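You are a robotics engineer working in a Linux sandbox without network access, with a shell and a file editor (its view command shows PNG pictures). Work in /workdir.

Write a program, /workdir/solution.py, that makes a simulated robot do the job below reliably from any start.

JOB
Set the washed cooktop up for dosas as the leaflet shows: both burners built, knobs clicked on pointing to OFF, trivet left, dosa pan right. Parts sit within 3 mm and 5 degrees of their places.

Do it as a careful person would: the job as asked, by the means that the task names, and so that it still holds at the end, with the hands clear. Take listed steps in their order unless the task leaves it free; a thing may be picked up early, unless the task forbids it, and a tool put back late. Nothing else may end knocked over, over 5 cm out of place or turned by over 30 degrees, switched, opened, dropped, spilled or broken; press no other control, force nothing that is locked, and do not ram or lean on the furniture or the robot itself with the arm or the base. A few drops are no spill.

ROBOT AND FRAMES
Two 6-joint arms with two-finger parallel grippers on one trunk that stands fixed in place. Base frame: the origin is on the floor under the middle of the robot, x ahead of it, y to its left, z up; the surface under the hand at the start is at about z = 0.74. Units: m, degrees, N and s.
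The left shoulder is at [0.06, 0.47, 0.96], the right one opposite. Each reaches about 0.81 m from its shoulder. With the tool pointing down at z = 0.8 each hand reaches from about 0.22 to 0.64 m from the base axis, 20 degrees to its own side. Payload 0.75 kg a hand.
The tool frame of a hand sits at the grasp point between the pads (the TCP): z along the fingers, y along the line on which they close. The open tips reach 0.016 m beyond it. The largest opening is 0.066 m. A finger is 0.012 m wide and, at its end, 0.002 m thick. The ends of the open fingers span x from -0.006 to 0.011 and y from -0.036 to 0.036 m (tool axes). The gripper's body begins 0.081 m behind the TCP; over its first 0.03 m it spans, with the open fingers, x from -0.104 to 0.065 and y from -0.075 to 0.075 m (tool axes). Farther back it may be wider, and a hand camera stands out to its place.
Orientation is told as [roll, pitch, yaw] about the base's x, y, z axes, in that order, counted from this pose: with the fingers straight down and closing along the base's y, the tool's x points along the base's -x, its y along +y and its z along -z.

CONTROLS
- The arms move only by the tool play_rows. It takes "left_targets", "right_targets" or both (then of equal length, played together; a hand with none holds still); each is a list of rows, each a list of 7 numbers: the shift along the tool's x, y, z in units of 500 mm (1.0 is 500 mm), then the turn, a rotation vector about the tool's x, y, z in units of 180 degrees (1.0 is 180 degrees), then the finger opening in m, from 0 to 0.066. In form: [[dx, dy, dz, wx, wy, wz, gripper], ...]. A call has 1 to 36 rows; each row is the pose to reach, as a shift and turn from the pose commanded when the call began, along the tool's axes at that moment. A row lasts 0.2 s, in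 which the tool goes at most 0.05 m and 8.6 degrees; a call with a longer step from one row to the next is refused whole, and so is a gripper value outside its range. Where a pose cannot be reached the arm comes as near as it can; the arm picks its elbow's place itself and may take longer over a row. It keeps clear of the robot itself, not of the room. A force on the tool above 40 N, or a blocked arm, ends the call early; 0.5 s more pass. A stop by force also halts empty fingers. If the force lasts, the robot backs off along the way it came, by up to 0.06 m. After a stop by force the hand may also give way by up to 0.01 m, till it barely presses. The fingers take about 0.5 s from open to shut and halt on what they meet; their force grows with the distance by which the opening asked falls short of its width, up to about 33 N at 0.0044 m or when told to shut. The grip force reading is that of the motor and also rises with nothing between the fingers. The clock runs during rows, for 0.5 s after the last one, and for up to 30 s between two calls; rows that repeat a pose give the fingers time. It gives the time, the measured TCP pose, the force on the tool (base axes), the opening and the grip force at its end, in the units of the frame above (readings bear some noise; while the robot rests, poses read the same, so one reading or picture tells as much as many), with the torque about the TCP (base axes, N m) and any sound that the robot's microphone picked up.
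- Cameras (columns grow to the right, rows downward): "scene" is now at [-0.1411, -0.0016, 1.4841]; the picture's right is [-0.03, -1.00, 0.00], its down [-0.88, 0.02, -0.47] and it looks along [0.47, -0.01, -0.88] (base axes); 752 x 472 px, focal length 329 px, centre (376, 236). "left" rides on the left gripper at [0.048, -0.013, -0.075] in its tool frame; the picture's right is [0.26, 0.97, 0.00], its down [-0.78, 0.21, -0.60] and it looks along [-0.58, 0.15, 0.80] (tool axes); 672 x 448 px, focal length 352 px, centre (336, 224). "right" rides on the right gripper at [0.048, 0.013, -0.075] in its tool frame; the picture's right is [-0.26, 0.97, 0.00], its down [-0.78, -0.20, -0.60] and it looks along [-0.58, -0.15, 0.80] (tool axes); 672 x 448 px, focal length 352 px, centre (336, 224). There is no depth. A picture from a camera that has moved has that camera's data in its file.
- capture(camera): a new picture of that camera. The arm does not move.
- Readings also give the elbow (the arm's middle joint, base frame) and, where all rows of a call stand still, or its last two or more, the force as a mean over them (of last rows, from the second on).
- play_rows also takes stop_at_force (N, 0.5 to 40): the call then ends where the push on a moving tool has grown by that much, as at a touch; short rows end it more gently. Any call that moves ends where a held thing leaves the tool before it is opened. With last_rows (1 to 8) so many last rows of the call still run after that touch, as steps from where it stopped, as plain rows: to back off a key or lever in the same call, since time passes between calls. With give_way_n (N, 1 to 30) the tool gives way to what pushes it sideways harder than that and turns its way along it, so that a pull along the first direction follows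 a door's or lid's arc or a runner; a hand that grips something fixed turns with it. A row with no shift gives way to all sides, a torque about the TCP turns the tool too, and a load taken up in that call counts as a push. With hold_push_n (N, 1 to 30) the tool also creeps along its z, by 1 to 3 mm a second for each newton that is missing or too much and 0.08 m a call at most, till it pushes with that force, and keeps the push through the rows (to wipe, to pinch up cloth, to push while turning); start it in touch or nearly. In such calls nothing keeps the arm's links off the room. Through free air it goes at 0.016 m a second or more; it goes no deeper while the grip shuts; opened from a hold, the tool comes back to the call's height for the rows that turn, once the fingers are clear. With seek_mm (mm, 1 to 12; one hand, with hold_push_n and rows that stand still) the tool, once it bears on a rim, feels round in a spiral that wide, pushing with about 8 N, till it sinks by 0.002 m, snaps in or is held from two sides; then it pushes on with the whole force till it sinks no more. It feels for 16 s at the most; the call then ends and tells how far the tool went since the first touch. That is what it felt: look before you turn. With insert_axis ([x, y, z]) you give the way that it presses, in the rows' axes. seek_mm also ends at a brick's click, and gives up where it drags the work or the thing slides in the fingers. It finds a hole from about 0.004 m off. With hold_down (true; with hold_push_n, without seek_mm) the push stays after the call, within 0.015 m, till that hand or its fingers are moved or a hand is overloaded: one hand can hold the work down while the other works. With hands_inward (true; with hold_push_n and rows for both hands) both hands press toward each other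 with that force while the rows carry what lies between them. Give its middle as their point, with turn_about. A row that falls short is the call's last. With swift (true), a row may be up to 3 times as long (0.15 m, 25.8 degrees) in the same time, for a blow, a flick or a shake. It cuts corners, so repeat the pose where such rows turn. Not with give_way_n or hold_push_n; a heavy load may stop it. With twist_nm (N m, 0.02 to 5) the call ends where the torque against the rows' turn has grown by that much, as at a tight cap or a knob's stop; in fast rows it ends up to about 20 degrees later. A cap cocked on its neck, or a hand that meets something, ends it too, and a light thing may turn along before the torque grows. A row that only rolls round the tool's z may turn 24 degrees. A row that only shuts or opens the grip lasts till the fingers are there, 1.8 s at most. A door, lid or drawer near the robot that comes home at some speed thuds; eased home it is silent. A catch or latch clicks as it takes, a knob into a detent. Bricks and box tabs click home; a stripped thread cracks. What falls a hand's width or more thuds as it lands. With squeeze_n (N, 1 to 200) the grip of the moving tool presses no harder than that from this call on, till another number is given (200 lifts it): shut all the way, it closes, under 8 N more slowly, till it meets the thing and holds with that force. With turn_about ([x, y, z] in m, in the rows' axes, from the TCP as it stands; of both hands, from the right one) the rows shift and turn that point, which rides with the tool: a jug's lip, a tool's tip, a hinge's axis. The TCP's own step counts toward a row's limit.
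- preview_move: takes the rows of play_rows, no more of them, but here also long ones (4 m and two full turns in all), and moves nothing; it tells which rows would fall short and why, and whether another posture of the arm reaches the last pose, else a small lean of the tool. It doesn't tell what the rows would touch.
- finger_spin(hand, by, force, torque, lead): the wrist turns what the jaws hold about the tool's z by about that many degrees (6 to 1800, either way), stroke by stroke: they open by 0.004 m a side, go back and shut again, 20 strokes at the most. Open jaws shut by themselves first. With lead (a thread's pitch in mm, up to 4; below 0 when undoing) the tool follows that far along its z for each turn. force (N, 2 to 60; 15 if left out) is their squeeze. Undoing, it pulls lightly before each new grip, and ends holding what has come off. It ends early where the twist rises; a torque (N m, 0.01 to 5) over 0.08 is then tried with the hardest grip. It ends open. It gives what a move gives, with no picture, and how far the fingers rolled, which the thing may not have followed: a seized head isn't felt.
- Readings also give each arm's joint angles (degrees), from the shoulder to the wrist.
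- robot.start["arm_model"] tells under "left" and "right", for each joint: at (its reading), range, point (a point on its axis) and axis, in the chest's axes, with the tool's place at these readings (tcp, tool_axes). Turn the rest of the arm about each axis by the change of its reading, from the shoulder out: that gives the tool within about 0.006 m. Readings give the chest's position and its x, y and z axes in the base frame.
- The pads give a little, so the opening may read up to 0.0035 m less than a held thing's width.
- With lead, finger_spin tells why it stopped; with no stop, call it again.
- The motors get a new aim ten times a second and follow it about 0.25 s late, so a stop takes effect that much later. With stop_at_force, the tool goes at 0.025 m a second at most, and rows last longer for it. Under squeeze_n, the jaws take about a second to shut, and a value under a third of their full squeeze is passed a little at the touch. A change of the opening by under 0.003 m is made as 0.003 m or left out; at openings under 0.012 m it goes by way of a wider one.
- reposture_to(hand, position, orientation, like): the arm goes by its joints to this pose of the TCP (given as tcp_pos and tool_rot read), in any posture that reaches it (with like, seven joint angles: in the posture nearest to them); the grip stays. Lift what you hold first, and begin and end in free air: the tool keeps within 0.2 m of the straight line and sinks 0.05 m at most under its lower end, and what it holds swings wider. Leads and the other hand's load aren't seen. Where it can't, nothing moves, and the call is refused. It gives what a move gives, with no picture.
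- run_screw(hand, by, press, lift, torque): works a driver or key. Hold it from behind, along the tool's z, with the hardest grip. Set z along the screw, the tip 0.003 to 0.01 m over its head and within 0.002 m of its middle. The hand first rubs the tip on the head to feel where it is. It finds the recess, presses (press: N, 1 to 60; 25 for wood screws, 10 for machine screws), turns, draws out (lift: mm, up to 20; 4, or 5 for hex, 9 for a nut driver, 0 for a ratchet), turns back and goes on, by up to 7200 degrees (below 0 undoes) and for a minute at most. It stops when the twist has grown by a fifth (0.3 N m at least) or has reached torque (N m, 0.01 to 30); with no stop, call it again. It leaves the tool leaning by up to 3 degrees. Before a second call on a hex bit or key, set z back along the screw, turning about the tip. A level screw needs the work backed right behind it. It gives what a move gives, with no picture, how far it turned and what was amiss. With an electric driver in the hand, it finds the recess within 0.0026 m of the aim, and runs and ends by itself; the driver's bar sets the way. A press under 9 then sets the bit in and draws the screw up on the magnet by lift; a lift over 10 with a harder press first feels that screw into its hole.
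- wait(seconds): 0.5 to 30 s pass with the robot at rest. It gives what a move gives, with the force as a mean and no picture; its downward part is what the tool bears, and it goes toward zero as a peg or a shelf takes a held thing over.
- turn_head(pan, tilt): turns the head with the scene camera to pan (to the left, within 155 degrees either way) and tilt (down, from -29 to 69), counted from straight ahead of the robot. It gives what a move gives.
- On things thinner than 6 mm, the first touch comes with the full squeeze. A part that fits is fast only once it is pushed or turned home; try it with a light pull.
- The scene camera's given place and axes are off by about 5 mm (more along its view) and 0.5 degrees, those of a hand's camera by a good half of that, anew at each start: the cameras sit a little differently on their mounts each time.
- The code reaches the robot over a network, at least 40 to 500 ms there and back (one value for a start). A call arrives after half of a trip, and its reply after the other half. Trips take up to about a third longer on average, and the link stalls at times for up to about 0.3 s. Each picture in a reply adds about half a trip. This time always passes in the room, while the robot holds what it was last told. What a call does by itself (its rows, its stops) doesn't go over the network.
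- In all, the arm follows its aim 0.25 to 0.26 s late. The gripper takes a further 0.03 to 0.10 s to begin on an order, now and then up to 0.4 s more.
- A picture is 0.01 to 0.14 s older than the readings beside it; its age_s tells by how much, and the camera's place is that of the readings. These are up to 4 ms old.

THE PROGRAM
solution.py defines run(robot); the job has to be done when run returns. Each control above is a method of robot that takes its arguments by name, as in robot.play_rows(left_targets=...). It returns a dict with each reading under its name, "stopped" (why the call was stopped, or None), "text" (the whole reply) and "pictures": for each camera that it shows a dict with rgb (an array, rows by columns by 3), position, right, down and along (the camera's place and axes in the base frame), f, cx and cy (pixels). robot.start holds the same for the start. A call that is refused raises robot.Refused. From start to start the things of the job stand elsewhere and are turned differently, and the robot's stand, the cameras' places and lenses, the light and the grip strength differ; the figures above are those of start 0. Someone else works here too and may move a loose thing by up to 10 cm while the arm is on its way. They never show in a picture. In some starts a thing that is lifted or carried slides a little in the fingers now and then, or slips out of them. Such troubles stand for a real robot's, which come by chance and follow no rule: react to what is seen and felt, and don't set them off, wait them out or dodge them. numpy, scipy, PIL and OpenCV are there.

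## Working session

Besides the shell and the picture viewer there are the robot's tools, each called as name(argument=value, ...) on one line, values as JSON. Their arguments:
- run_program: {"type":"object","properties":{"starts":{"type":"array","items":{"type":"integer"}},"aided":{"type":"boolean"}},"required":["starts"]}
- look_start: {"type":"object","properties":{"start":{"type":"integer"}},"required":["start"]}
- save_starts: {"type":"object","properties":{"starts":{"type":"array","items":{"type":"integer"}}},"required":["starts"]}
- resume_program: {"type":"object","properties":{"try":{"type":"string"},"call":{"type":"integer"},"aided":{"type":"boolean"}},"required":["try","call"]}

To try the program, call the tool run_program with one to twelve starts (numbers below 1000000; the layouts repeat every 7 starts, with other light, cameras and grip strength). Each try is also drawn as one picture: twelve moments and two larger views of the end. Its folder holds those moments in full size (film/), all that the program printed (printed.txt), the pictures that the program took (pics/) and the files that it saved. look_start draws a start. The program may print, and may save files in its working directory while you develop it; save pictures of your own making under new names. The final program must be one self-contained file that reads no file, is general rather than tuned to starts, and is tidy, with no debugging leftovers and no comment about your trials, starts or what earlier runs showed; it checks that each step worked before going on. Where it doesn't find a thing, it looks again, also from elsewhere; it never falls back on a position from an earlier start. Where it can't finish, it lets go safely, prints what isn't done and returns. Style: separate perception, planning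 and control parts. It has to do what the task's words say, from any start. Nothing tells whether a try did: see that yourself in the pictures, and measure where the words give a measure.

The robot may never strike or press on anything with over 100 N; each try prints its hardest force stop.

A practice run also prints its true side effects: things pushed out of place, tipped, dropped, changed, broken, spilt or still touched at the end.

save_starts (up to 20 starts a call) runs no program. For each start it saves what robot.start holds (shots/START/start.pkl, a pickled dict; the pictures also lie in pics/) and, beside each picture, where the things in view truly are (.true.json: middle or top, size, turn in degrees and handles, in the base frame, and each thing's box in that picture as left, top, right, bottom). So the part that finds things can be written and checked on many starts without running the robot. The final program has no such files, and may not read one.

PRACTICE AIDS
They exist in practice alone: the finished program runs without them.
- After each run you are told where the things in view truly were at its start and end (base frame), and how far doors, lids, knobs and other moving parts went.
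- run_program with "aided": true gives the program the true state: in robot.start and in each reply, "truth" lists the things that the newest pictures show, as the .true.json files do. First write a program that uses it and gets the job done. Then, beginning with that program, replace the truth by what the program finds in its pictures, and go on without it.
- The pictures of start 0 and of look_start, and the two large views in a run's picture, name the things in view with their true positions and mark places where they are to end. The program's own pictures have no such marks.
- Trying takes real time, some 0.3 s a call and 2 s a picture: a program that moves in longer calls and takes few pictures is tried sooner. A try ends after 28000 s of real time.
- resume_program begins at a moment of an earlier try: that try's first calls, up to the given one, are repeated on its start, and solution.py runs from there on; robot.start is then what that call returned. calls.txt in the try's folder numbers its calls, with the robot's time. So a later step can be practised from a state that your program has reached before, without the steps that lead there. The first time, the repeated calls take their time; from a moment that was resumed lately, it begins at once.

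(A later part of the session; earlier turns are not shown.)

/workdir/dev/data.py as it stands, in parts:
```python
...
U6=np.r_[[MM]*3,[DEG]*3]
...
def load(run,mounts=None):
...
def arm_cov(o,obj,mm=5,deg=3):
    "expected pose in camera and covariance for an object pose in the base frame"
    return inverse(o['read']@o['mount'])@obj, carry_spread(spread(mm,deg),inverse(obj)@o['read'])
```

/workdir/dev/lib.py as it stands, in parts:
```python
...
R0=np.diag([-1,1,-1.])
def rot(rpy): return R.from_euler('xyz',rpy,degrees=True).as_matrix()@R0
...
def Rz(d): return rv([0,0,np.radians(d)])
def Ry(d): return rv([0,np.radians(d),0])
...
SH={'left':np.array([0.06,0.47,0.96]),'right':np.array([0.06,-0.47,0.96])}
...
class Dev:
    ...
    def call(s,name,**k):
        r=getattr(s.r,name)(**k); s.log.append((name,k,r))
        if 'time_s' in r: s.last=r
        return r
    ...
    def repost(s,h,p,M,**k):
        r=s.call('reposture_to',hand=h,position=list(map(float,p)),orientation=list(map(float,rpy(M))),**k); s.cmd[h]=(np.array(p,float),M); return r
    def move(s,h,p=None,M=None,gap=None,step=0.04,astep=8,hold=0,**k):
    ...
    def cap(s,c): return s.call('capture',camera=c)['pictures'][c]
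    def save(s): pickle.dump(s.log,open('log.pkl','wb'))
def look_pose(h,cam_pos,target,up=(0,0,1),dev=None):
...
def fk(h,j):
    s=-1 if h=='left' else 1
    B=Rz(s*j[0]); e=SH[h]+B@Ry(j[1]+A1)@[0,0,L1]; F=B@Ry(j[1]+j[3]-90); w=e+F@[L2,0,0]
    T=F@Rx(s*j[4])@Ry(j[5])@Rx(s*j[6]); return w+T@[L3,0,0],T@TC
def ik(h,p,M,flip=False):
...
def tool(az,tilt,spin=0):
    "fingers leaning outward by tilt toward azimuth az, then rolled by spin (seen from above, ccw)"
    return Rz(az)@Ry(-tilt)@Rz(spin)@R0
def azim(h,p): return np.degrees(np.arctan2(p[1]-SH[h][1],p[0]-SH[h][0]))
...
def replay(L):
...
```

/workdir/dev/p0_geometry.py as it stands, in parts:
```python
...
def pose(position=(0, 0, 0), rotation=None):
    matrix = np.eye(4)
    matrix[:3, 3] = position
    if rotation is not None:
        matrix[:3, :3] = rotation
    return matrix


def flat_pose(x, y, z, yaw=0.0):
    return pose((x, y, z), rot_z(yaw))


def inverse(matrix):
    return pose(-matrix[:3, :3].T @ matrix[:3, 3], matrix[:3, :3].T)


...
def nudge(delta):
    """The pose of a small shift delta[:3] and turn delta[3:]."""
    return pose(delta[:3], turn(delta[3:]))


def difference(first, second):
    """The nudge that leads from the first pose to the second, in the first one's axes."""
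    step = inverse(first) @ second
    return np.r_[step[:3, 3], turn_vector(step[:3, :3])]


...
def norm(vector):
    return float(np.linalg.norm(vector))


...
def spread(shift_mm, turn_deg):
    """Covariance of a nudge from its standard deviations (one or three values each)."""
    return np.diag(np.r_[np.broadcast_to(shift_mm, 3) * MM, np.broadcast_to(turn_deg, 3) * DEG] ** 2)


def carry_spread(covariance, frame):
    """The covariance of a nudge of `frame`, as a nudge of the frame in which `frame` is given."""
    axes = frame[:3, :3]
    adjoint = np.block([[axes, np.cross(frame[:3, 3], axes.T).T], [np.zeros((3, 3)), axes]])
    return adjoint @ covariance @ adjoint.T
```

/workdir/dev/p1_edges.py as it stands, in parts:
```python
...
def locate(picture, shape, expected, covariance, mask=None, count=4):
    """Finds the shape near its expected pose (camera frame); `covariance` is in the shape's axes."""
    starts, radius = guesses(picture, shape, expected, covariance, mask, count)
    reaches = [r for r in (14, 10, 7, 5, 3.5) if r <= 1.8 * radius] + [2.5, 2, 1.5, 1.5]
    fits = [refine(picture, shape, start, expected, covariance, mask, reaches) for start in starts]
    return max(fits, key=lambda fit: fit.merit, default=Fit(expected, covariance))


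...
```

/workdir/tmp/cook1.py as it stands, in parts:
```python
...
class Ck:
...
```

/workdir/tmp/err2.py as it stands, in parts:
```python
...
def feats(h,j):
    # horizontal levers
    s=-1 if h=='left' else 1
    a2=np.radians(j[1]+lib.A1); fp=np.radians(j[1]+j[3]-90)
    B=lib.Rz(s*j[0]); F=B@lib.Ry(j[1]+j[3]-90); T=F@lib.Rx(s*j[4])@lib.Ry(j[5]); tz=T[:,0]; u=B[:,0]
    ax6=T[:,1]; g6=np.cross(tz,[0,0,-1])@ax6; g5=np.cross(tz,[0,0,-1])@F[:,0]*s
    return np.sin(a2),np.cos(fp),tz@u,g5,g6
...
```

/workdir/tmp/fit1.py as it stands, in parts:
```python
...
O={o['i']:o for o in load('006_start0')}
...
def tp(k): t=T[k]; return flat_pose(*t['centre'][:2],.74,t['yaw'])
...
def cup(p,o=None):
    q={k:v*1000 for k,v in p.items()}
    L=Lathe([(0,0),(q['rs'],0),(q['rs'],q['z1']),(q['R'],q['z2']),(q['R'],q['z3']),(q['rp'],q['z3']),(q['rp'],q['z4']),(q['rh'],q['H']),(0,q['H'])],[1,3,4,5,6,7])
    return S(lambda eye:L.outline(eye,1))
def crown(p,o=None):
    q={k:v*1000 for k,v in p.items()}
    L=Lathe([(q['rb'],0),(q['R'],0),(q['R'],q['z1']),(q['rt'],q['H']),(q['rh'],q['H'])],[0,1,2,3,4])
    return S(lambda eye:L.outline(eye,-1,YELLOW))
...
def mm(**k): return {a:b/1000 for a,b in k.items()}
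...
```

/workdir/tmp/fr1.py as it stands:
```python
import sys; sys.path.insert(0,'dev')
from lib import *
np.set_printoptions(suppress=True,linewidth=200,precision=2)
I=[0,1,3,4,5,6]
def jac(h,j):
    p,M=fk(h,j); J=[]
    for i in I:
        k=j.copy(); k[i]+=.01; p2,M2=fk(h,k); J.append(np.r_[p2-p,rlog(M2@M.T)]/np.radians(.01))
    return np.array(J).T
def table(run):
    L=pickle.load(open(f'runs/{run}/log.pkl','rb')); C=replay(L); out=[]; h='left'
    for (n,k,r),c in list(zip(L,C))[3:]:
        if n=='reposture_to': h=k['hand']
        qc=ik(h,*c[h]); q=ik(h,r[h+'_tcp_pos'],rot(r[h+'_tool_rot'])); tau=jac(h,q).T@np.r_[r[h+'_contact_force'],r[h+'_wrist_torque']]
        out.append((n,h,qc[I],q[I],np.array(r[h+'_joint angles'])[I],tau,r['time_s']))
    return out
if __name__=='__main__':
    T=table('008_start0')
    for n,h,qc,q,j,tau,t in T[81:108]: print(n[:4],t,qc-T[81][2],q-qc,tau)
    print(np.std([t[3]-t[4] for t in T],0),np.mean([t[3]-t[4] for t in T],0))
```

```bash
cd /workdir; cat > tmp/fr2.py <<'E'
import sys; sys.path.insert(0,'dev'); sys.path.insert(0,'tmp')
from fr1 import *
for run in ('008_start0','008_start8'):
    T=table(run)
    for h in SH:
        D=[t for t in T if t[1]==h]; print(run,h)
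        for b in range(6):
            B=D[27*b:27*b+27]; up=[[] for _ in range(6)]; dn=[[] for _ in range(6)]
            for k in (2,5,6,15,18,19,14,1,13,26):
                s=np.sign(B[k][2]-B[k-1][2]); e=B[k][3]-B[k][2]
                for i in range(6):
                    if abs(B[k][2]-B[k-1][2])[i]>.4: (up if s[i]>0 else dn)[i].append(e[i])
            u=np.array([np.mean(x) for x in up]); d=np.array([np.mean(x) for x in dn]); sd=np.array([np.std(np.r_[np.array(a)-np.mean(a),np.array(c)-np.mean(c)]) for a,c in zip(up,dn)])
            print(np.round(B[0][2]),'mid',(u+d)/2,'half',(d-u)/2,'sd',sd)
E
python3 tmp/fr2.py
```

```text
008_start0 left
[ 43.   0. 118.   0.  62.   0.] mid [0.01 0.65 0.48 0.04 0.08 0.01] half [0.26 0.58 0.61 0.25 0.21 0.41] sd [0.14 0.15 0.2  0.11 0.2  0.18]
[57. 22. 89. -0. 55. 40.] mid [ 0.04  1.17  0.57 -0.01  0.07  0.02] half [0.19 0.79 0.6  0.24 0.13 0.44] sd [0.11 0.12 0.18 0.16 0.24 0.23]
[ 42.  36.  61.  -0.  83. -40.] mid [ 0.05  1.18  0.76 -0.13 -0.05  0.04] half [ 0.17  0.9   0.31  0.18 -0.08  0.42] sd [0.05 0.18 0.29 0.08 0.26 0.09]
[31. 40. 60. -0. 50.  0.] mid [ 0.01  1.3   0.78 -0.07  0.07  0.05] half [0.16 0.88 0.44 0.11 0.08 0.35] sd [0.13 0.05 0.09 0.2  0.09 0.18]
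[ 2. 24. 88.  0. 58. 90.] mid [ 0.07  1.07  0.53 -0.05  0.14  0.12] half [0.15 0.71 0.62 0.1  0.19 0.5 ] sd [0.03 0.09 0.13 0.14 0.13 0.1 ]
[ -7. -13. 136.  -0.  56.   0.] mid [-0.03  0.52  0.52 -0.05 -0.07 -0.03] half [0.29 0.39 0.52 0.28 0.08 0.23] sd [0.15 0.17 0.1  0.13 0.11 0.18]
008_start0 right
[ 43.   0. 118.   0.  62.   0.] mid [-0.05  0.65  0.55 -0.06  0.02 -0.  ] half [0.32 0.54 0.45 0.17 0.13 0.4 ] sd [0.12 0.1  0.14 0.11 0.16 0.16]
[ 57.  22.  89.  -0.  55. -40.] mid [-0.01  1.11  0.51 -0.06  0.16  0.04] half [0.26 0.74 0.45 0.2  0.18 0.19] sd [0.11 0.08 0.2  0.21 0.19 0.21]
[42. 36. 61. -0. 83. 40.] mid [ 0.02  1.33  0.48 -0.03  0.07 -0.02] half [0.28 0.82 0.27 0.15 0.22 0.27] sd [0.05 0.12 0.24 0.08 0.18 0.07]
[31. 40. 60. -0. 50.  0.] mid [-0.02  1.39  0.67  0.07  0.19 -0.07] half [0.32 0.95 0.18 0.1  0.17 0.23] sd [0.12 0.09 0.19 0.18 0.3  0.24]
[  2.  24.  88.   0.  58. -90.] mid [ 0.01  1.09  0.63  0.02 -0.02  0.01] half [0.33 0.75 0.43 0.18 0.06 0.27] sd [0.08 0.11 0.17 0.13 0.14 0.15]
[ -7. -13. 136.  -0.  56.   0.] mid [0.   0.45 0.48 0.06 0.06 0.05] half [0.44 0.46 0.38 0.17 0.22 0.3 ] sd [0.06 0.12 0.14 0.1  0.2  0.16]
008_start8 left
[ 43.   0. 118.   0.  62.   0.] mid [-0.02  0.71  0.49  0.07  0.   -0.11] half [0.24 0.62 0.54 0.3  0.19 0.48] sd [0.15 0.15 0.14 0.17 0.16 0.16]
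[57. 22. 89. -0. 55. 40.] mid [ 0.    1.13  0.63 -0.04 -0.08  0.03] half [0.1  0.75 0.52 0.21 0.06 0.35] sd [0.1  0.07 0.15 0.14 0.19 0.21]
[ 42.  36.  61.  -0.  83. -40.] mid [ 0.    1.28  0.61 -0.05 -0.01 -0.04] half [0.18 0.89 0.31 0.17 0.13 0.34] sd [0.06 0.09 0.14 0.09 0.15 0.14]
[31. 40. 60. -0. 50.  0.] mid [ 0.04  1.39  0.68 -0.07  0.16  0.04] half [0.16 0.8  0.5  0.12 0.09 0.32] sd [0.09 0.18 0.34 0.16 0.15 0.18]
[ 2. 24. 88.  0. 58. 90.] mid [-0.07  1.13  0.44  0.11  0.1  -0.06] half [0.2  0.74 0.6  0.25 0.07 0.26] sd [0.09 0.12 0.14 0.12 0.19 0.2 ]
[ -7. -13. 136.  -0.  56.   0.] mid [ 0.11  0.5   0.54 -0.02 -0.04  0.04] half [0.25 0.39 0.56 0.18 0.25 0.28] sd [0.18 0.1  0.11 0.17 0.11 0.25]
008_start8 right
[ 43.   0. 118.   0.  62.   0.] mid [-0.02  0.72  0.55 -0.03  0.01  0.  ] half [0.22 0.58 0.56 0.18 0.13 0.31] sd [0.13 0.06 0.1  0.15 0.11 0.21]
[ 57.  22.  89.  -0.  55. -40.] mid [ 0.02  1.08  0.57 -0.05  0.1   0.08] half [0.19 0.67 0.56 0.15 0.13 0.3 ] sd [0.12 0.09 0.17 0.16 0.16 0.11]
[42. 36. 61. -0. 83. 40.] mid [ 0.06  1.38  0.4  -0.07 -0.01  0.1 ] half [0.18 0.76 0.57 0.17 0.09 0.42] sd [0.08 0.17 0.38 0.12 0.2  0.1 ]
[31. 40. 60. -0. 50.  0.] mid [-0.05  1.5   0.46  0.1   0.29 -0.11] half [0.14 0.85 0.49 0.06 0.03 0.22] sd [0.09 0.08 0.13 0.1  0.06 0.17]
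[  2.  24.  88.   0.  58. -90.] mid [ 0.    1.16  0.59  0.01 -0.03 -0.08] half [0.14 0.7  0.6  0.18 0.16 0.33] sd [0.1  0.09 0.1  0.12 0.14 0.19]
[ -7. -13. 136.  -0.  56.   0.] mid [-0.11  0.46  0.49  0.04 -0.   -0.18] half [0.34 0.41 0.45 0.17 0.27 0.3 ] sd [0.09 0.12 0.13 0.1  0.17 0.13]
```

```bash
cd /workdir; cat > tmp/fr3.py <<'E'
import sys; sys.path.insert(0,'dev'); sys.path.insert(0,'tmp')
from fr1 import *
RR=[];Q=[];E=[];S=[];W=[]
for run in ('008_start0','008_start8'):
    T=table(run)
    for h in SH:
        D=[t for t in T if t[1]==h]
        for b in range(6):
            B=D[27*b:27*b+27]
            for k in (2,5,6,15,18,19,11,12,13,24,25,26):
                Q.append((h,B[k][3])); E.append(B[k][3]-B[k][2]); S.append(np.sign(B[k][2]-B[k-1][2]))
            for k in (2,6,15,19):
                f=lambda q:fk(h,np.insert(q,2,0))[0]*1000
                W.append([np.linalg.norm(f(B[k+1][3])-f(B[k][3])),np.linalg.norm(f(B[k+2][3])-f(B[k+1][3]))])
print('wait moves',np.mean(W,0),np.max(W,0))
E=np.array(E);S=np.array(S);q=np.array([x[1] for x in Q])
up=np.sin(np.radians(q[:,1]+A1)); fo=np.cos(np.radians(q[:,1]+q[:,2]-90)); tl=np.cos(np.radians(q[:,1]+q[:,2]-90+q[:,4]))
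res=np.zeros_like(E)
for i in range(6):
    X={1:np.c_[up,fo,tl],2:np.c_[fo,tl]}.get(i,np.ones((len(q),1))); X=np.c_[X,X*S[:,i:i+1]]
    c=np.linalg.lstsq(X,E[:,i],rcond=None)[0]; res[:,i]=E[:,i]-X@c; print(i,c,res[:,i].std())
print(np.corrcoef(res.T))
C=[]
for (h,j),r in zip(Q,res):
    j=np.insert(j,2,0); d=jac(h,j)@np.radians(r); B=Rz(-j[0] if h=='left' else j[0]); C.append(np.r_[B.T@d[:3]*1000,np.degrees(B.T@d[3:])])
print(np.std(C,0)); print(np.corrcoef(np.array(C).T))
E
python3 tmp/fr3.py; python3 - <<'E'
import pickle
L=pickle.load(open('/workdir/runs/008_start0/log.pkl','rb'))
print(L[85][2]['text']); print(L[86][2]['text'])
E
```

```text
wait moves [0.84 1.07] [4.04 2.6 ]
0 [ 0.   -0.24] 0.137754084633151
1 [ 0.96  0.59  0.15 -0.4  -0.55 -0.08] 0.13664808977586976
2 [ 0.57  0.12 -0.51  0.24] 0.251146475812921
3 [-0.   -0.17] 0.15745717403862117
4 [ 0.07 -0.12] 0.2144012530551701
5 [-0.01 -0.32] 0.19876900490362076
[[ 1.   -0.12  0.18 -0.53 -0.16  0.56]
 [-0.12  1.   -0.71  0.09  0.43 -0.  ]
 [ 0.18 -0.71  1.   -0.18 -0.69  0.06]
 [-0.53  0.09 -0.18  1.    0.09 -0.67]
 [-0.16  0.43 -0.69  0.09  1.   -0.02]
 [ 0.56 -0.    0.06 -0.67 -0.02  1.  ]]
[0.83 0.88 0.88 0.13 0.17 0.15]
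[[ 1.   -0.06  0.5  -0.07 -0.59  0.02]
 [-0.06  1.   -0.14  0.   -0.02  0.4 ]
 [ 0.5  -0.14  1.   -0.14 -0.49 -0.01]
 [-0.07  0.   -0.14  1.    0.03 -0.12]
 [-0.59 -0.02 -0.49  0.03  1.   -0.02]
 [ 0.02  0.4  -0.01 -0.12 -0.02  1.  ]]
time_s: 122.2
left_tcp_pos: [0.5815, 0.122, 0.8906]
left_tool_rot: [-1.2, -27.2, -33.8]
left_contact_force: [1.8, -1.3, 3.0]
left_wrist_torque: [0.12, 0.05, 0.07]
left_finger_gap: 0.0659
left_gripper_force: 0.0
left_joint angles: [33.2, 42.1, 0.0, 62.3, 2.0, 48.5, -1.9]
left_elbow: [0.265, 0.3361, 1.143]
right_tcp_pos: [0.3483, -0.4001, 1.0447]
right_tool_rot: [-0.2, 1.0, 0.1]
right_contact_force: [0.2, 0.3, 1.3]
right_wrist_torque: [0.0, 0.0, -0.01]
right_finger_gap: 0.0659
right_gripper_force: 0.0
right_joint angles: [13.6, -11.0, 0.0, 105.0, 0.1, 87.0, 13.4]
right_elbow: [0.061, -0.4701, 1.2659]
left joints allow a turn about the tool's z of: [170.0, -170.0]
chest position: [-0.0, -0.0001, 0.9601]
chest axes: [[1.0, 0.0, 0.0], [0.0, 1.0, 0.0], [0.0, 0.0, 1.0]]
head pan, tilt: [-1.4, 62.0]
time_s: 123.4
left_tcp_pos: [0.594, 0.1427, 0.8979]
left_tool_rot: [0.2, -26.6, -32.0]
left_contact_force: [2.0, -0.6, -4.1]
left_wrist_torque: [0.05, 0.01, -0.1]
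left_finger_gap: 0.0659
left_gripper_force: 0.0
left_joint angles: [31.5, 41.9, 0.0, 61.0, 0.0, 50.6, -0.5]
left_elbow: [0.269, 0.3421, 1.1429]
right_tcp_pos: [0.3483, -0.4001, 1.0447]
right_tool_rot: [-0.2, 1.0, 0.1]
right_contact_force: [-0.2, 0.3, -0.2]
right_wrist_torque: [-0.01, -0.02, -0.01]
right_finger_gap: 0.0659
right_gripper_force: 0.1
right_joint angles: [13.6, -11.0, 0.0, 105.0, 0.1, 87.0, 13.4]
right_elbow: [0.061, -0.4701, 1.2659]
left joints allow a turn about the tool's z of: [170.0, -170.0]
chest position: [-0.0, -0.0001, 0.9601]
chest axes: [[1.0, 0.0, 0.0], [0.0, 1.0, 0.0], [0.0, 0.0, 1.0]]
head pan, tilt: [-1.4, 62.0]
```

```bash
cd /workdir; cat > solution.py <<'E'
import sys; sys.path.insert(0,'/workdir/dev')
from lib import *
def run(robot):
    d=Dev(robot); h='left'
    for hh,s in (('left',1),('right',-1)): d.repost(hh,[0.35,0.40*s,1.05],rot([0,0,0]))
    p=np.array([.45,.12,.93]); M=tool(azim(h,p),0,0); j0=ik(h,p,M)
    d.repost(h,p+[0,0,.04],M,like=list(map(float,j0)))
    for rep in range(2):
        d.move(h,p+[0,0,.04]); d.move(h,p,step=.01)
        for k in range(8): d.call('wait',seconds=0.5)
        d.move(h,p+[0,0,.04]); d.move(h,p,step=.01)
        for k in range(8): d.move(h)
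        d.move(h,p+[0,0,.04]); d.move(h,p,step=.01)
        for k in range(4): d.move('right'); d.cap(h)
        d.move(h,p+[0,0,.04]); d.move(h,p,step=.01)
        for k in range(12): d.move(h,p-[0,0,.001*(k+1)])
    d.save()
E
```

```text
(no output)
```

run_program(starts=[0])

```text
start 0: the program ran to its end; ended at 89 s after 91 calls; force stops 0; side effects: none; picture: runs/009_start0/film.png
truly, at the start (base frame, m): burner cup middle [0.351, 0.064, 0.777], turned -77.0 degrees; washed drip tray middle [0.29, 0.222, 0.747], turned -92.0 degrees; brass burner crown middle [0.352, -0.121, 0.748], turned -120.0 degrees; washed pan support middle [0.586, 0.337, 0.755], turned -59.0 degrees; burner cup middle [0.34, -0.023, 0.776], turned -108.0 degrees; washed drip tray middle [0.32, -0.55, 0.747], turned -99.0 degrees; brass burner crown middle [0.257, -0.075, 0.748], turned -92.0 degrees; washed pan support middle [0.412, 0.473, 0.755], turned -39.0 degrees; washed trivet middle [0.291, -0.299, 0.745], turned -61.0 degrees; washed dosa pan middle [0.672, -0.513, 0.753], turned 2.0 degrees; cooktop knob middle [0.249, 0.061, 0.756], turned -30.0 degrees; cooktop knob middle [0.232, -0.158, 0.756], turned -165.0 degrees
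truly, at the end (base frame, m): burner cup middle [0.351, 0.064, 0.777], turned -77.0 degrees; washed drip tray middle [0.29, 0.222, 0.747], turned -92.0 degrees; brass burner crown middle [0.352, -0.121, 0.748], turned -120.0 degrees; washed pan support middle [0.586, 0.337, 0.755], turned -59.0 degrees; burner cup middle [0.34, -0.023, 0.776], turned -108.0 degrees; washed drip tray middle [0.32, -0.55, 0.747], turned -99.0 degrees; brass burner crown middle [0.257, -0.075, 0.748], turned -92.0 degrees; washed pan support middle [0.412, 0.473, 0.755], turned -39.0 degrees; washed trivet middle [0.291, -0.299, 0.745], turned -61.0 degrees; washed dosa pan middle [0.672, -0.513, 0.753], turned 2.0 degrees; cooktop knob middle [0.249, 0.061, 0.756], turned -30.0 degrees; cooktop knob middle [0.232, -0.158, 0.756], turned -165.0 degrees; leaflet middle [0.849, -0.05, 0.993], turned -90.0 degrees
```

```bash
cd /workdir; cat > tmp/fr4.py <<'E'
import sys; sys.path.insert(0,'dev'); sys.path.insert(0,'tmp')
from fr1 import *
L=pickle.load(open('runs/009_start0/log.pkl','rb')); C=replay(L); h='left'; B=Rz(azim(h,(.45,.12)))
for (n,k,r),c in list(zip(L,C))[5:62]:
    if n=='capture': continue
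    qc=ik(h,*c[h]); q=ik(h,r[h+'_tcp_pos'],rot(r[h+'_tool_rot']))
    print(n[:4],list(k)[0][:1],'%.3f'%c[h][0][2],np.round((r[h+'_tcp_pos']-c[h][0])@B*1000,1),(q-qc)[I],r['right_tcp_pos'][2])
E
python3 tmp/fr4.py
```

```text
play l 0.930 [-0.9 -0.2 -4.3] [ 0.05  0.33  0.24 -0.1  -0.07  0.37] 1.0436
wait s 0.930 [-1.1 -0.  -4.9] [ 0.04  0.32  0.38 -0.1  -0.2   0.36] 1.0435
wait s 0.930 [-1.1 -0.1 -5.3] [ 0.05  0.4   0.32 -0.1  -0.12  0.36] 1.0435
wait s 0.930 [-1.1 -0.1 -5.4] [ 0.05  0.4   0.33 -0.1  -0.13  0.26] 1.0435
wait s 0.930 [-1.2 -0.1 -5.6] [ 0.05  0.39  0.39 -0.1  -0.18  0.27] 1.0435
wait s 0.930 [-1.4 -0.1 -5.8] [ 0.05  0.45  0.33 -0.1  -0.08  0.27] 1.0435
wait s 0.930 [-1.6  0.1 -6.2] [ 0.03  0.41  0.47 -0.1  -0.18  0.25] 1.0435
wait s 0.930 [-1.6  0.  -6.4] [ 0.04  0.4   0.53 -0.1  -0.23  0.25] 1.0436
wait s 0.930 [-1.7  0.1 -6.6] [ 0.03  0.48  0.43 -0.1  -0.11  0.24] 1.0436
play l 0.970 [ -3.8  -0.3 -19.9] [ 0.07  1.27  1.61 -0.09 -0.58  0.27] 1.0437
play l 0.930 [-0.8 -0.  -5.1] [ 0.04  0.48  0.14 -0.1  -0.02  0.26] 1.0437
play l 0.930 [-0.7 -0.1 -5.3] [ 0.05  0.5   0.13 -0.1  -0.04  0.27] 1.0437
play l 0.930 [-0.8 -0.  -5.5] [ 0.04  0.49  0.19 -0.1  -0.08  0.26] 1.0437
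play l 0.930 [-0.9  0.1 -5.6] [ 0.02  0.46  0.26 -0.1  -0.13  0.24] 1.0437
play l 0.930 [-1.1  0.1 -5.8] [ 0.02  0.44  0.35 -0.1  -0.19  0.24] 1.0437
play l 0.930 [-1.1  0.1 -6. ] [ 0.02  0.53  0.23 -0.1  -0.05  0.24] 1.0437
play l 0.930 [-1.1  0.1 -6.1] [ 0.03  0.51  0.27 -0.1  -0.09  0.15] 1.0437
play l 0.930 [-1.1  0.1 -6.3] [ 0.03  0.52  0.3  -0.1  -0.12  0.15] 1.0437
play l 0.930 [-1.2 -0.  -6.5] [ 0.04  0.51  0.36 -0.1  -0.17  0.16] 1.0438
play l 0.970 [ -4.6  -0.1 -22.1] [ 0.05  1.35  1.89 -0.09 -0.64  0.15] 1.0438
play l 0.930 [-0.8  0.1 -6.1] [ 0.03  0.52  0.27 -0.1  -0.18  0.14] 1.0438
play r 0.930 [-0.8  0.1 -6.3] [ 0.03  0.52  0.3  -0.1  -0.22  0.14] 1.0438
play r 0.930 [-0.9  0.1 -6.6] [ 0.02  0.58  0.25 -0.1  -0.13  0.14] 1.0438
play r 0.930 [-1.3  0.1 -6.8] [ 0.03  0.5   0.43 -0.1  -0.23  0.15] 1.0439
play r 0.930 [-1.4  0.1 -7. ] [ 0.03  0.47  0.51 -0.1  -0.29  0.15] 1.0436
play l 0.970 [ -2.9   0.1 -18.4] [ 0.03  1.39  1.1  -0.09 -0.29  0.13] 1.0436
play l 0.930 [-0.4  0.2 -5.5] [ 0.02  0.58  0.03 -0.1  -0.02  0.14] 1.0436
play l 0.929 [-0.9 -0.  -6.1] [ 0.04  0.48  0.33 -0.1  -0.21  0.16] 1.0437
play l 0.928 [-0.6  0.  -5.4] [ 0.03  0.46  0.22 -0.1  -0.19  0.15] 1.0437
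play l 0.927 [-1.1 -0.  -6.2] [ 0.04  0.46  0.39 -0.1  -0.25  0.16] 1.0437
play l 0.926 [-0.9 -0.2 -5.8] [ 0.06  0.48  0.27 -0.1  -0.15  0.17] 1.0437
play l 0.925 [-0.9 -0.1 -5.2] [ 0.05  0.48  0.16 -0.1  -0.04  0.17] 1.0437
play l 0.924 [-1.1  0.1 -4.4] [ 0.02  0.4   0.14 -0.1   0.06  0.14] 1.0437
play l 0.923 [-0.8  0.1 -4.2] [ 0.03  0.38  0.14 -0.1  -0.02  0.15] 1.0438
play l 0.922 [-1.6  0.1 -5.6] [ 0.03  0.33  0.49 -0.1  -0.23  0.15] 1.0438
play l 0.921 [-1.3  0.1 -5.1] [ 0.03  0.3   0.45 -0.1  -0.25  0.15] 1.0438
play l 0.920 [-1.4 -0.1 -4.3] [ 0.04  0.24  0.41 -0.1  -0.15  0.17] 1.0438
play l 0.919 [-1.2 -0.  -4. ] [ 0.04  0.28  0.28 -0.1  -0.06  0.16] 1.0438
play l 0.918 [-0.7  0.  -4.4] [ 0.03  0.33  0.26 -0.1  -0.19  0.16] 1.0438
play l 0.970 [ -4.9  -0.4 -23.4] [ 0.08  1.57  1.76 -0.09 -0.43  0.18] 1.0439
play l 0.930 [-1.6 -0.3 -8. ] [ 0.07  0.72  0.27 -0.1   0.01  0.19] 1.0439
wait s 0.930 [-2.  -0.5 -9.1] [ 0.09  0.66  0.6  -0.1  -0.26  0.21] 1.0439
wait s 0.930 [-2.1 -0.5 -9.3] [ 0.09  0.71  0.54 -0.1  -0.15  0.2 ] 1.0439
wait s 0.930 [-2.2 -0.5 -9.5] [ 0.09  0.7   0.6  -0.1  -0.2   0.21] 1.044
wait s 0.930 [-2.  -0.2 -9.5] [ 0.02  0.76  0.5   0.   -0.16  0.12] 1.044
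wait s 0.930 [-2.1 -0.2 -9.7] [ 0.02  0.73  0.58  0.   -0.22  0.12] 1.044
wait s 0.930 [-2.2 -0.2 -9.8] [ 0.02  0.8   0.48  0.   -0.08  0.13] 1.044
wait s 0.930 [ -2.3  -0.2 -10. ] [ 0.02  0.77  0.57  0.   -0.14  0.13] 1.044
wait s 0.930 [ -2.6  -0.4 -10.1] [ 0.04  0.71  0.7   0.   -0.21  0.14] 1.0441
play l 0.970 [ -3.6  -0.5 -20.9] [ 0.05  1.52  1.36  0.01 -0.38  0.16] 1.0441
play l 0.930 [-0.1 -0.2 -6.2] [ 0.02  0.77 -0.17  0.    0.09  0.13] 1.0441
play l 0.930 [-0.2 -0.3 -6.5] [ 0.03  0.76 -0.09  0.    0.03  0.14] 1.0441
play l 0.930 [-0.2 -0.2 -6.7] [ 0.02  0.75 -0.04  0.   -0.02  0.13] 1.0441
```

```bash
cd /workdir; cat > tmp/fr5.py <<'E'
import sys; sys.path.insert(0,'dev'); sys.path.insert(0,'tmp')
from fr1 import *
E=[];TA=[];E2=[]
for run in ('008_start0','008_start8'):
    T=table(run)
    for h in SH:
        D=[t for t in T if t[1]==h]
        for b in range(6):
            B=D[27*b+1:27*b+27]; e=np.array([t[3]-t[2] for t in B]); ta=np.array([t[5] for t in B]); E.append(e-e.mean(0)); TA.append(ta-ta.mean(0))
E=np.vstack(E);TA=np.vstack(TA)
K=np.linalg.lstsq(E,TA,rcond=None)[0].T; print(K); print((TA-E@K.T).std(0),TA.std(0))
# positional part of the noise: is it a function of the joint angle?
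L=pickle.load(open('runs/008_start0/log.pkl','rb'))
for n,k,r in L[84:100]: print(n,r['left_contact_force'],r.get('left_mean force'))
E
python3 tmp/fr5.py
```

```text
[[ 0.55 -0.02  0.02 -0.04  0.03 -0.07]
 [-0.01  1.18  1.79  0.2   1.1   0.11]
 [ 0.11 -0.53  3.27 -0.16  2.5  -0.05]
 [ 0.32  0.   -0.01  0.36 -0.02  0.18]
 [ 0.06 -0.82  1.52  0.06  1.44  0.04]
 [ 0.02  0.01 -0.    0.2  -0.    0.23]]
[0.24 0.39 0.71 0.1  0.41 0.04] [0.29 1.35 1.57 0.14 0.83 0.08]
reposture_to [0.8, 0.7, 2.3] None
play_rows [1.8, -1.3, 3.0] None
play_rows [2.0, -0.6, -4.1] None
wait [4.3, -3.1, -3.5] [3.32, -1.39, -3.68]
wait [3.0, -2.2, -3.9] [3.64, -1.99, -3.11]
play_rows [-1.1, 0.9, -4.9] None
play_rows [2.4, -1.7, 3.6] None
wait [2.2, -1.7, 3.1] [2.77, -1.8, 3.21]
wait [0.7, -1.3, 2.4] [1.64, -1.3, 2.91]
play_rows [1.5, -0.8, 4.1] None
play_rows [2.0, -0.8, 2.1] None
play_rows [2.3, -0.7, 3.1] None
play_rows [1.6, -0.7, 3.6] None
play_rows [1.0, -1.4, 3.7] None
play_rows [-4.7, 2.3, 1.1] None
play_rows [2.8, -2.9, -3.5] None
```

```bash
cd /workdir
cat > tmp/h1.py <<'E'
import sys; sys.path.insert(0,'dev'); sys.path.insert(0,'tmp')
from fit1 import *
from cook1 import Ck
par,_=pickle.load(open('tmp/cook3.pkl','rb'))
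cr=crown(mm(rb=14.2,R=29,z1=8.1,rt=23.2,H=15.8,rh=13.5)); cu=cup(mm(rs=15.1,z1=30,z2=45.3,z3=65.2,R=29,rp=11.1,z4=70.4,rh=9.5,H=72.3))
A=list(O.values())+load('007_start0')
for o in A:
    e,c=arm_cov(o,flat_pose(.602,-.05,.81),8,3); f=locate(o['pic'],Ck(par),e,c)
    if f.support<.6 or f.length<60: continue
    for k,s in ((2,cr),(6,cr),(0,cu),(4,cu)):
        W=inverse(flat_pose(.602,-.05,.81))@tp(k); c=spread(6,.1)+carry_spread(f.covariance,inverse(W))
        g=locate(o['pic'],s,f.pose@W,c)
        if g.support>.55 and g.length>60: print(o['run'],o['i'],k,'%.2f %.2f'%(f.support,g.support),(inverse(f.pose)@g.pose)[:3,3]*1000,tp(k)[:2,3]*1000-(inverse(f.pose)@g.pose)[:2,3]*1000)
E
python3 tmp/h1.py
```

```text
006_start0 left 0.95 [ 1.53 -0.85 -1.79  0.04  0.13  0.11]
006_start0 right 0.92 [ 0.76  1.32 -1.67 -0.14 -0.1  -0.11]
007_start0 left 0.95 [ 1.53 -0.85 -1.79  0.04  0.13  0.11]
007_start0 right 0.92 [ 0.76  1.32 -1.67 -0.14 -0.1  -0.11]
006_start0 5 2 0.80 0.76 [-242.9   -74.17  -93.21] [594.9  -46.83]
006_start0 5 6 0.80 0.61 [-338.72  -28.29  -92.91] [595.72 -46.71]
006_start0 5 4 0.80 0.65 [-255.45   23.94  -92.67] [595.45 -46.94]
```

```bash
cd /workdir; cat > tmp/err3.py <<'E'
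import sys; sys.path.insert(0,'dev')
from data import *
import lib
from scipy.optimize import least_squares
par,O=pickle.load(open('tmp/cook3.pkl','rb'))
from tmp.err2f import feats
for run in ('007_start0','007_start8'):
    G=[o for o in O if o['run']==run and o['fit'].support>.7]
    for o in G: o['j']=lib.ik(o['h'],o['read'][:3,3],o['read'][:3,:3])
    def res(x,mode):
        W=flat_pose(*x[:4]); r=[]; sc=x[-1] if mode!=2 else 135/140
        for o in G:
            h=o['h']; y=x[4:22] if h=='left' else x[22:40]; j=o['j'].copy(); f=feats(h,j)
            j[[0,1,3,4,5,6]]+=y[:6]
            if mode>0: j[1]+=y[6]*(.96*f[0]+.59*f[1]+.15*f[2]); j[3]+=y[7]*(f[1]+.25*f[2]); j[5]+=y[8]*f[4]; j[4]+=y[9]*f[3]
            p,M=lib.fk(h,j); T=pose(p,M)@nudge(y[12:18]*U6); P=o['pose'].copy(); P[:3,3]*=sc
            d=difference(inverse(T@o['mount'])@W,P); 
            C=o['fit'].covariance+carry_spread(spread(.2,.05),inverse(W)@T); r.append(np.linalg.solve(np.linalg.cholesky(C),d))
            o['d']=difference(T,W@inverse(P)@inverse(o['mount']))/U6
        pri=np.tile(np.r_[[2]*6,[1.]*6,[1,1,1,.3,.3,.3]],2)
        return np.r_[np.concatenate(r),x[4:-1]/pri,x[-1]-1]
    for mode in (0,1,2):
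        s=least_squares(res,np.r_[.6015,-.05,.83,0,np.zeros(36),1],args=(mode,),loss='soft_l1',x_scale=np.r_[[.001]*3,[.1]*37,.01]); res(s.x,mode)
        print(run,mode,len(G),'cost %.0f'%s.cost,s.x[:3]*1000,'%.2f sc %.1f'%(s.x[3],s.x[-1]*140),'rms',np.sqrt(np.mean([o['d']**2 for o in G],0)))
        if mode==2: print(s.x[4:22]); print(s.x[22:40])
E
(echo "import lib, numpy as np"; sed -n '/^def feats/,/return np.sin/p' tmp/err2.py) > tmp/err2f.py; PYTHONPATH=. python3 tmp/err3.py
```

```text
Traceback (most recent call last):
  File "/workdir/tmp/err3.py", line 2, in <module>
    from data import *
  File "/workdir/dev/data.py", line 2, in <module>
    from p2_gripper import *
  File "/workdir/dev/p2_gripper.py", line 1, in <module>
    from p1_edges import *  #dev
    ^^^^^^^^^^^^^^^^^^^^^^
  File "/workdir/dev/p1_edges.py", line 1, in <module>
    from p0_geometry import *  #dev
    ^^^^^^^^^^^^^^^^^^^^^^^^^
  File "/workdir/dev/p0_geometry.py", line 3, in <module>
    import cv2
ModuleNotFoundError: No module named 'cv2'
```

```bash
cd /workdir; echo $PYTHONPATH; sed -i 's/from tmp.err2f/from err2f/' tmp/err3.py; python3 tmp/err3.py
```

```text
007_start0 0 75 cost 75 [594.13 -51.51 837.21] -0.10 sc 135.2 rms [0.18 0.38 0.19 0.17 0.08 0.1 ]
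007_start0 1 75 cost 72 [594.13 -51.55 837.06] -0.11 sc 135.1 rms [0.16 0.38 0.18 0.17 0.08 0.1 ]
007_start0 2 75 cost 73 [593.82 -51.75 837.13] -0.11 sc 140.0 rms [0.16 0.39 0.18 0.18 0.07 0.1 ]
[-0.24  0.09 -1.04  0.86 -2.48  1.91 -0.16  0.71 -0.16  0.17  0.   -0.   -0.99 -0.76 -0.74  0.08  0.02 -0.03]
[-0.15  0.16 -0.62 -0.05 -1.5  -1.41 -0.06  0.09 -0.08  0.1  -0.    0.   -1.17 -0.14 -0.67 -0.15  0.02 -0.03]
007_start8 0 74 cost 89 [584.03 -54.34 833.98] -0.51 sc 135.4 rms [0.19 0.27 0.27 0.07 0.13 0.14]
007_start8 1 74 cost 85 [583.97 -54.39 834.63] -0.52 sc 135.4 rms [0.19 0.27 0.26 0.07 0.12 0.14]
007_start8 2 74 cost 91 [583.19 -54.84 834.78] -0.54 sc 140.0 rms [0.2  0.3  0.28 0.08 0.12 0.14]
[ 1.07  0.67 -0.33 -1.61 -0.38  0.34 -0.1  -0.3   0.06  0.21  0.   -0.   -0.3   0.2  -0.38  0.11 -0.01 -0.01]
[-0.84 -0.09  0.18  0.76  1.11 -4.33  0.13  0.03 -0.08  0.29  0.   -0.   -0.14 -0.06 -0.84 -0.17 -0.04 -0.04]
```

```bash
cd /workdir
cat > solution.py <<'E'
import sys; sys.path.insert(0,'/workdir/dev')
from lib import *
def run(robot):
    d=Dev(robot)
    for h,s in (('left',1),('right',-1)): d.repost(h,[0.30,0.50*s,1.10],rot([0,0,0]))
    d.call('turn_head',pan=0,tilt=48); d.cap('scene')
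    h='right'
    p,M=look_pose(h,np.array((0.62,-0.14,1.01)),(0.82,-0.1,0.93),(0,0.4,-1))
    d.repost(h,[0.55,-0.25,1.05],Rz(25)@Ry(-70)@R0@Rz(80)); d.repost(h,p,M); d.cap(h)
    d.save()
E
python3 - <<'E'
import json,glob
for n in range(14):
    T=json.load(open(f'/workdir/shots/{n}/pics/000_scene.true.json'))['things']
    print(n,{t['foot_top_z'][0] for t in T},[(t['centre'],t['size']) for t in T if 'leaf' in t['name']])
E
```

```text
0 {0.74} []
1 {0.74} []
2 {0.74} []
3 {0.74} []
4 {0.74} []
5 {0.74} []
6 {0.74} []
7 {0.74} []
8 {0.74} []
9 {0.74} []
10 {0.74} []
11 {0.74} []
12 {0.74} []
13 {0.74} []
```

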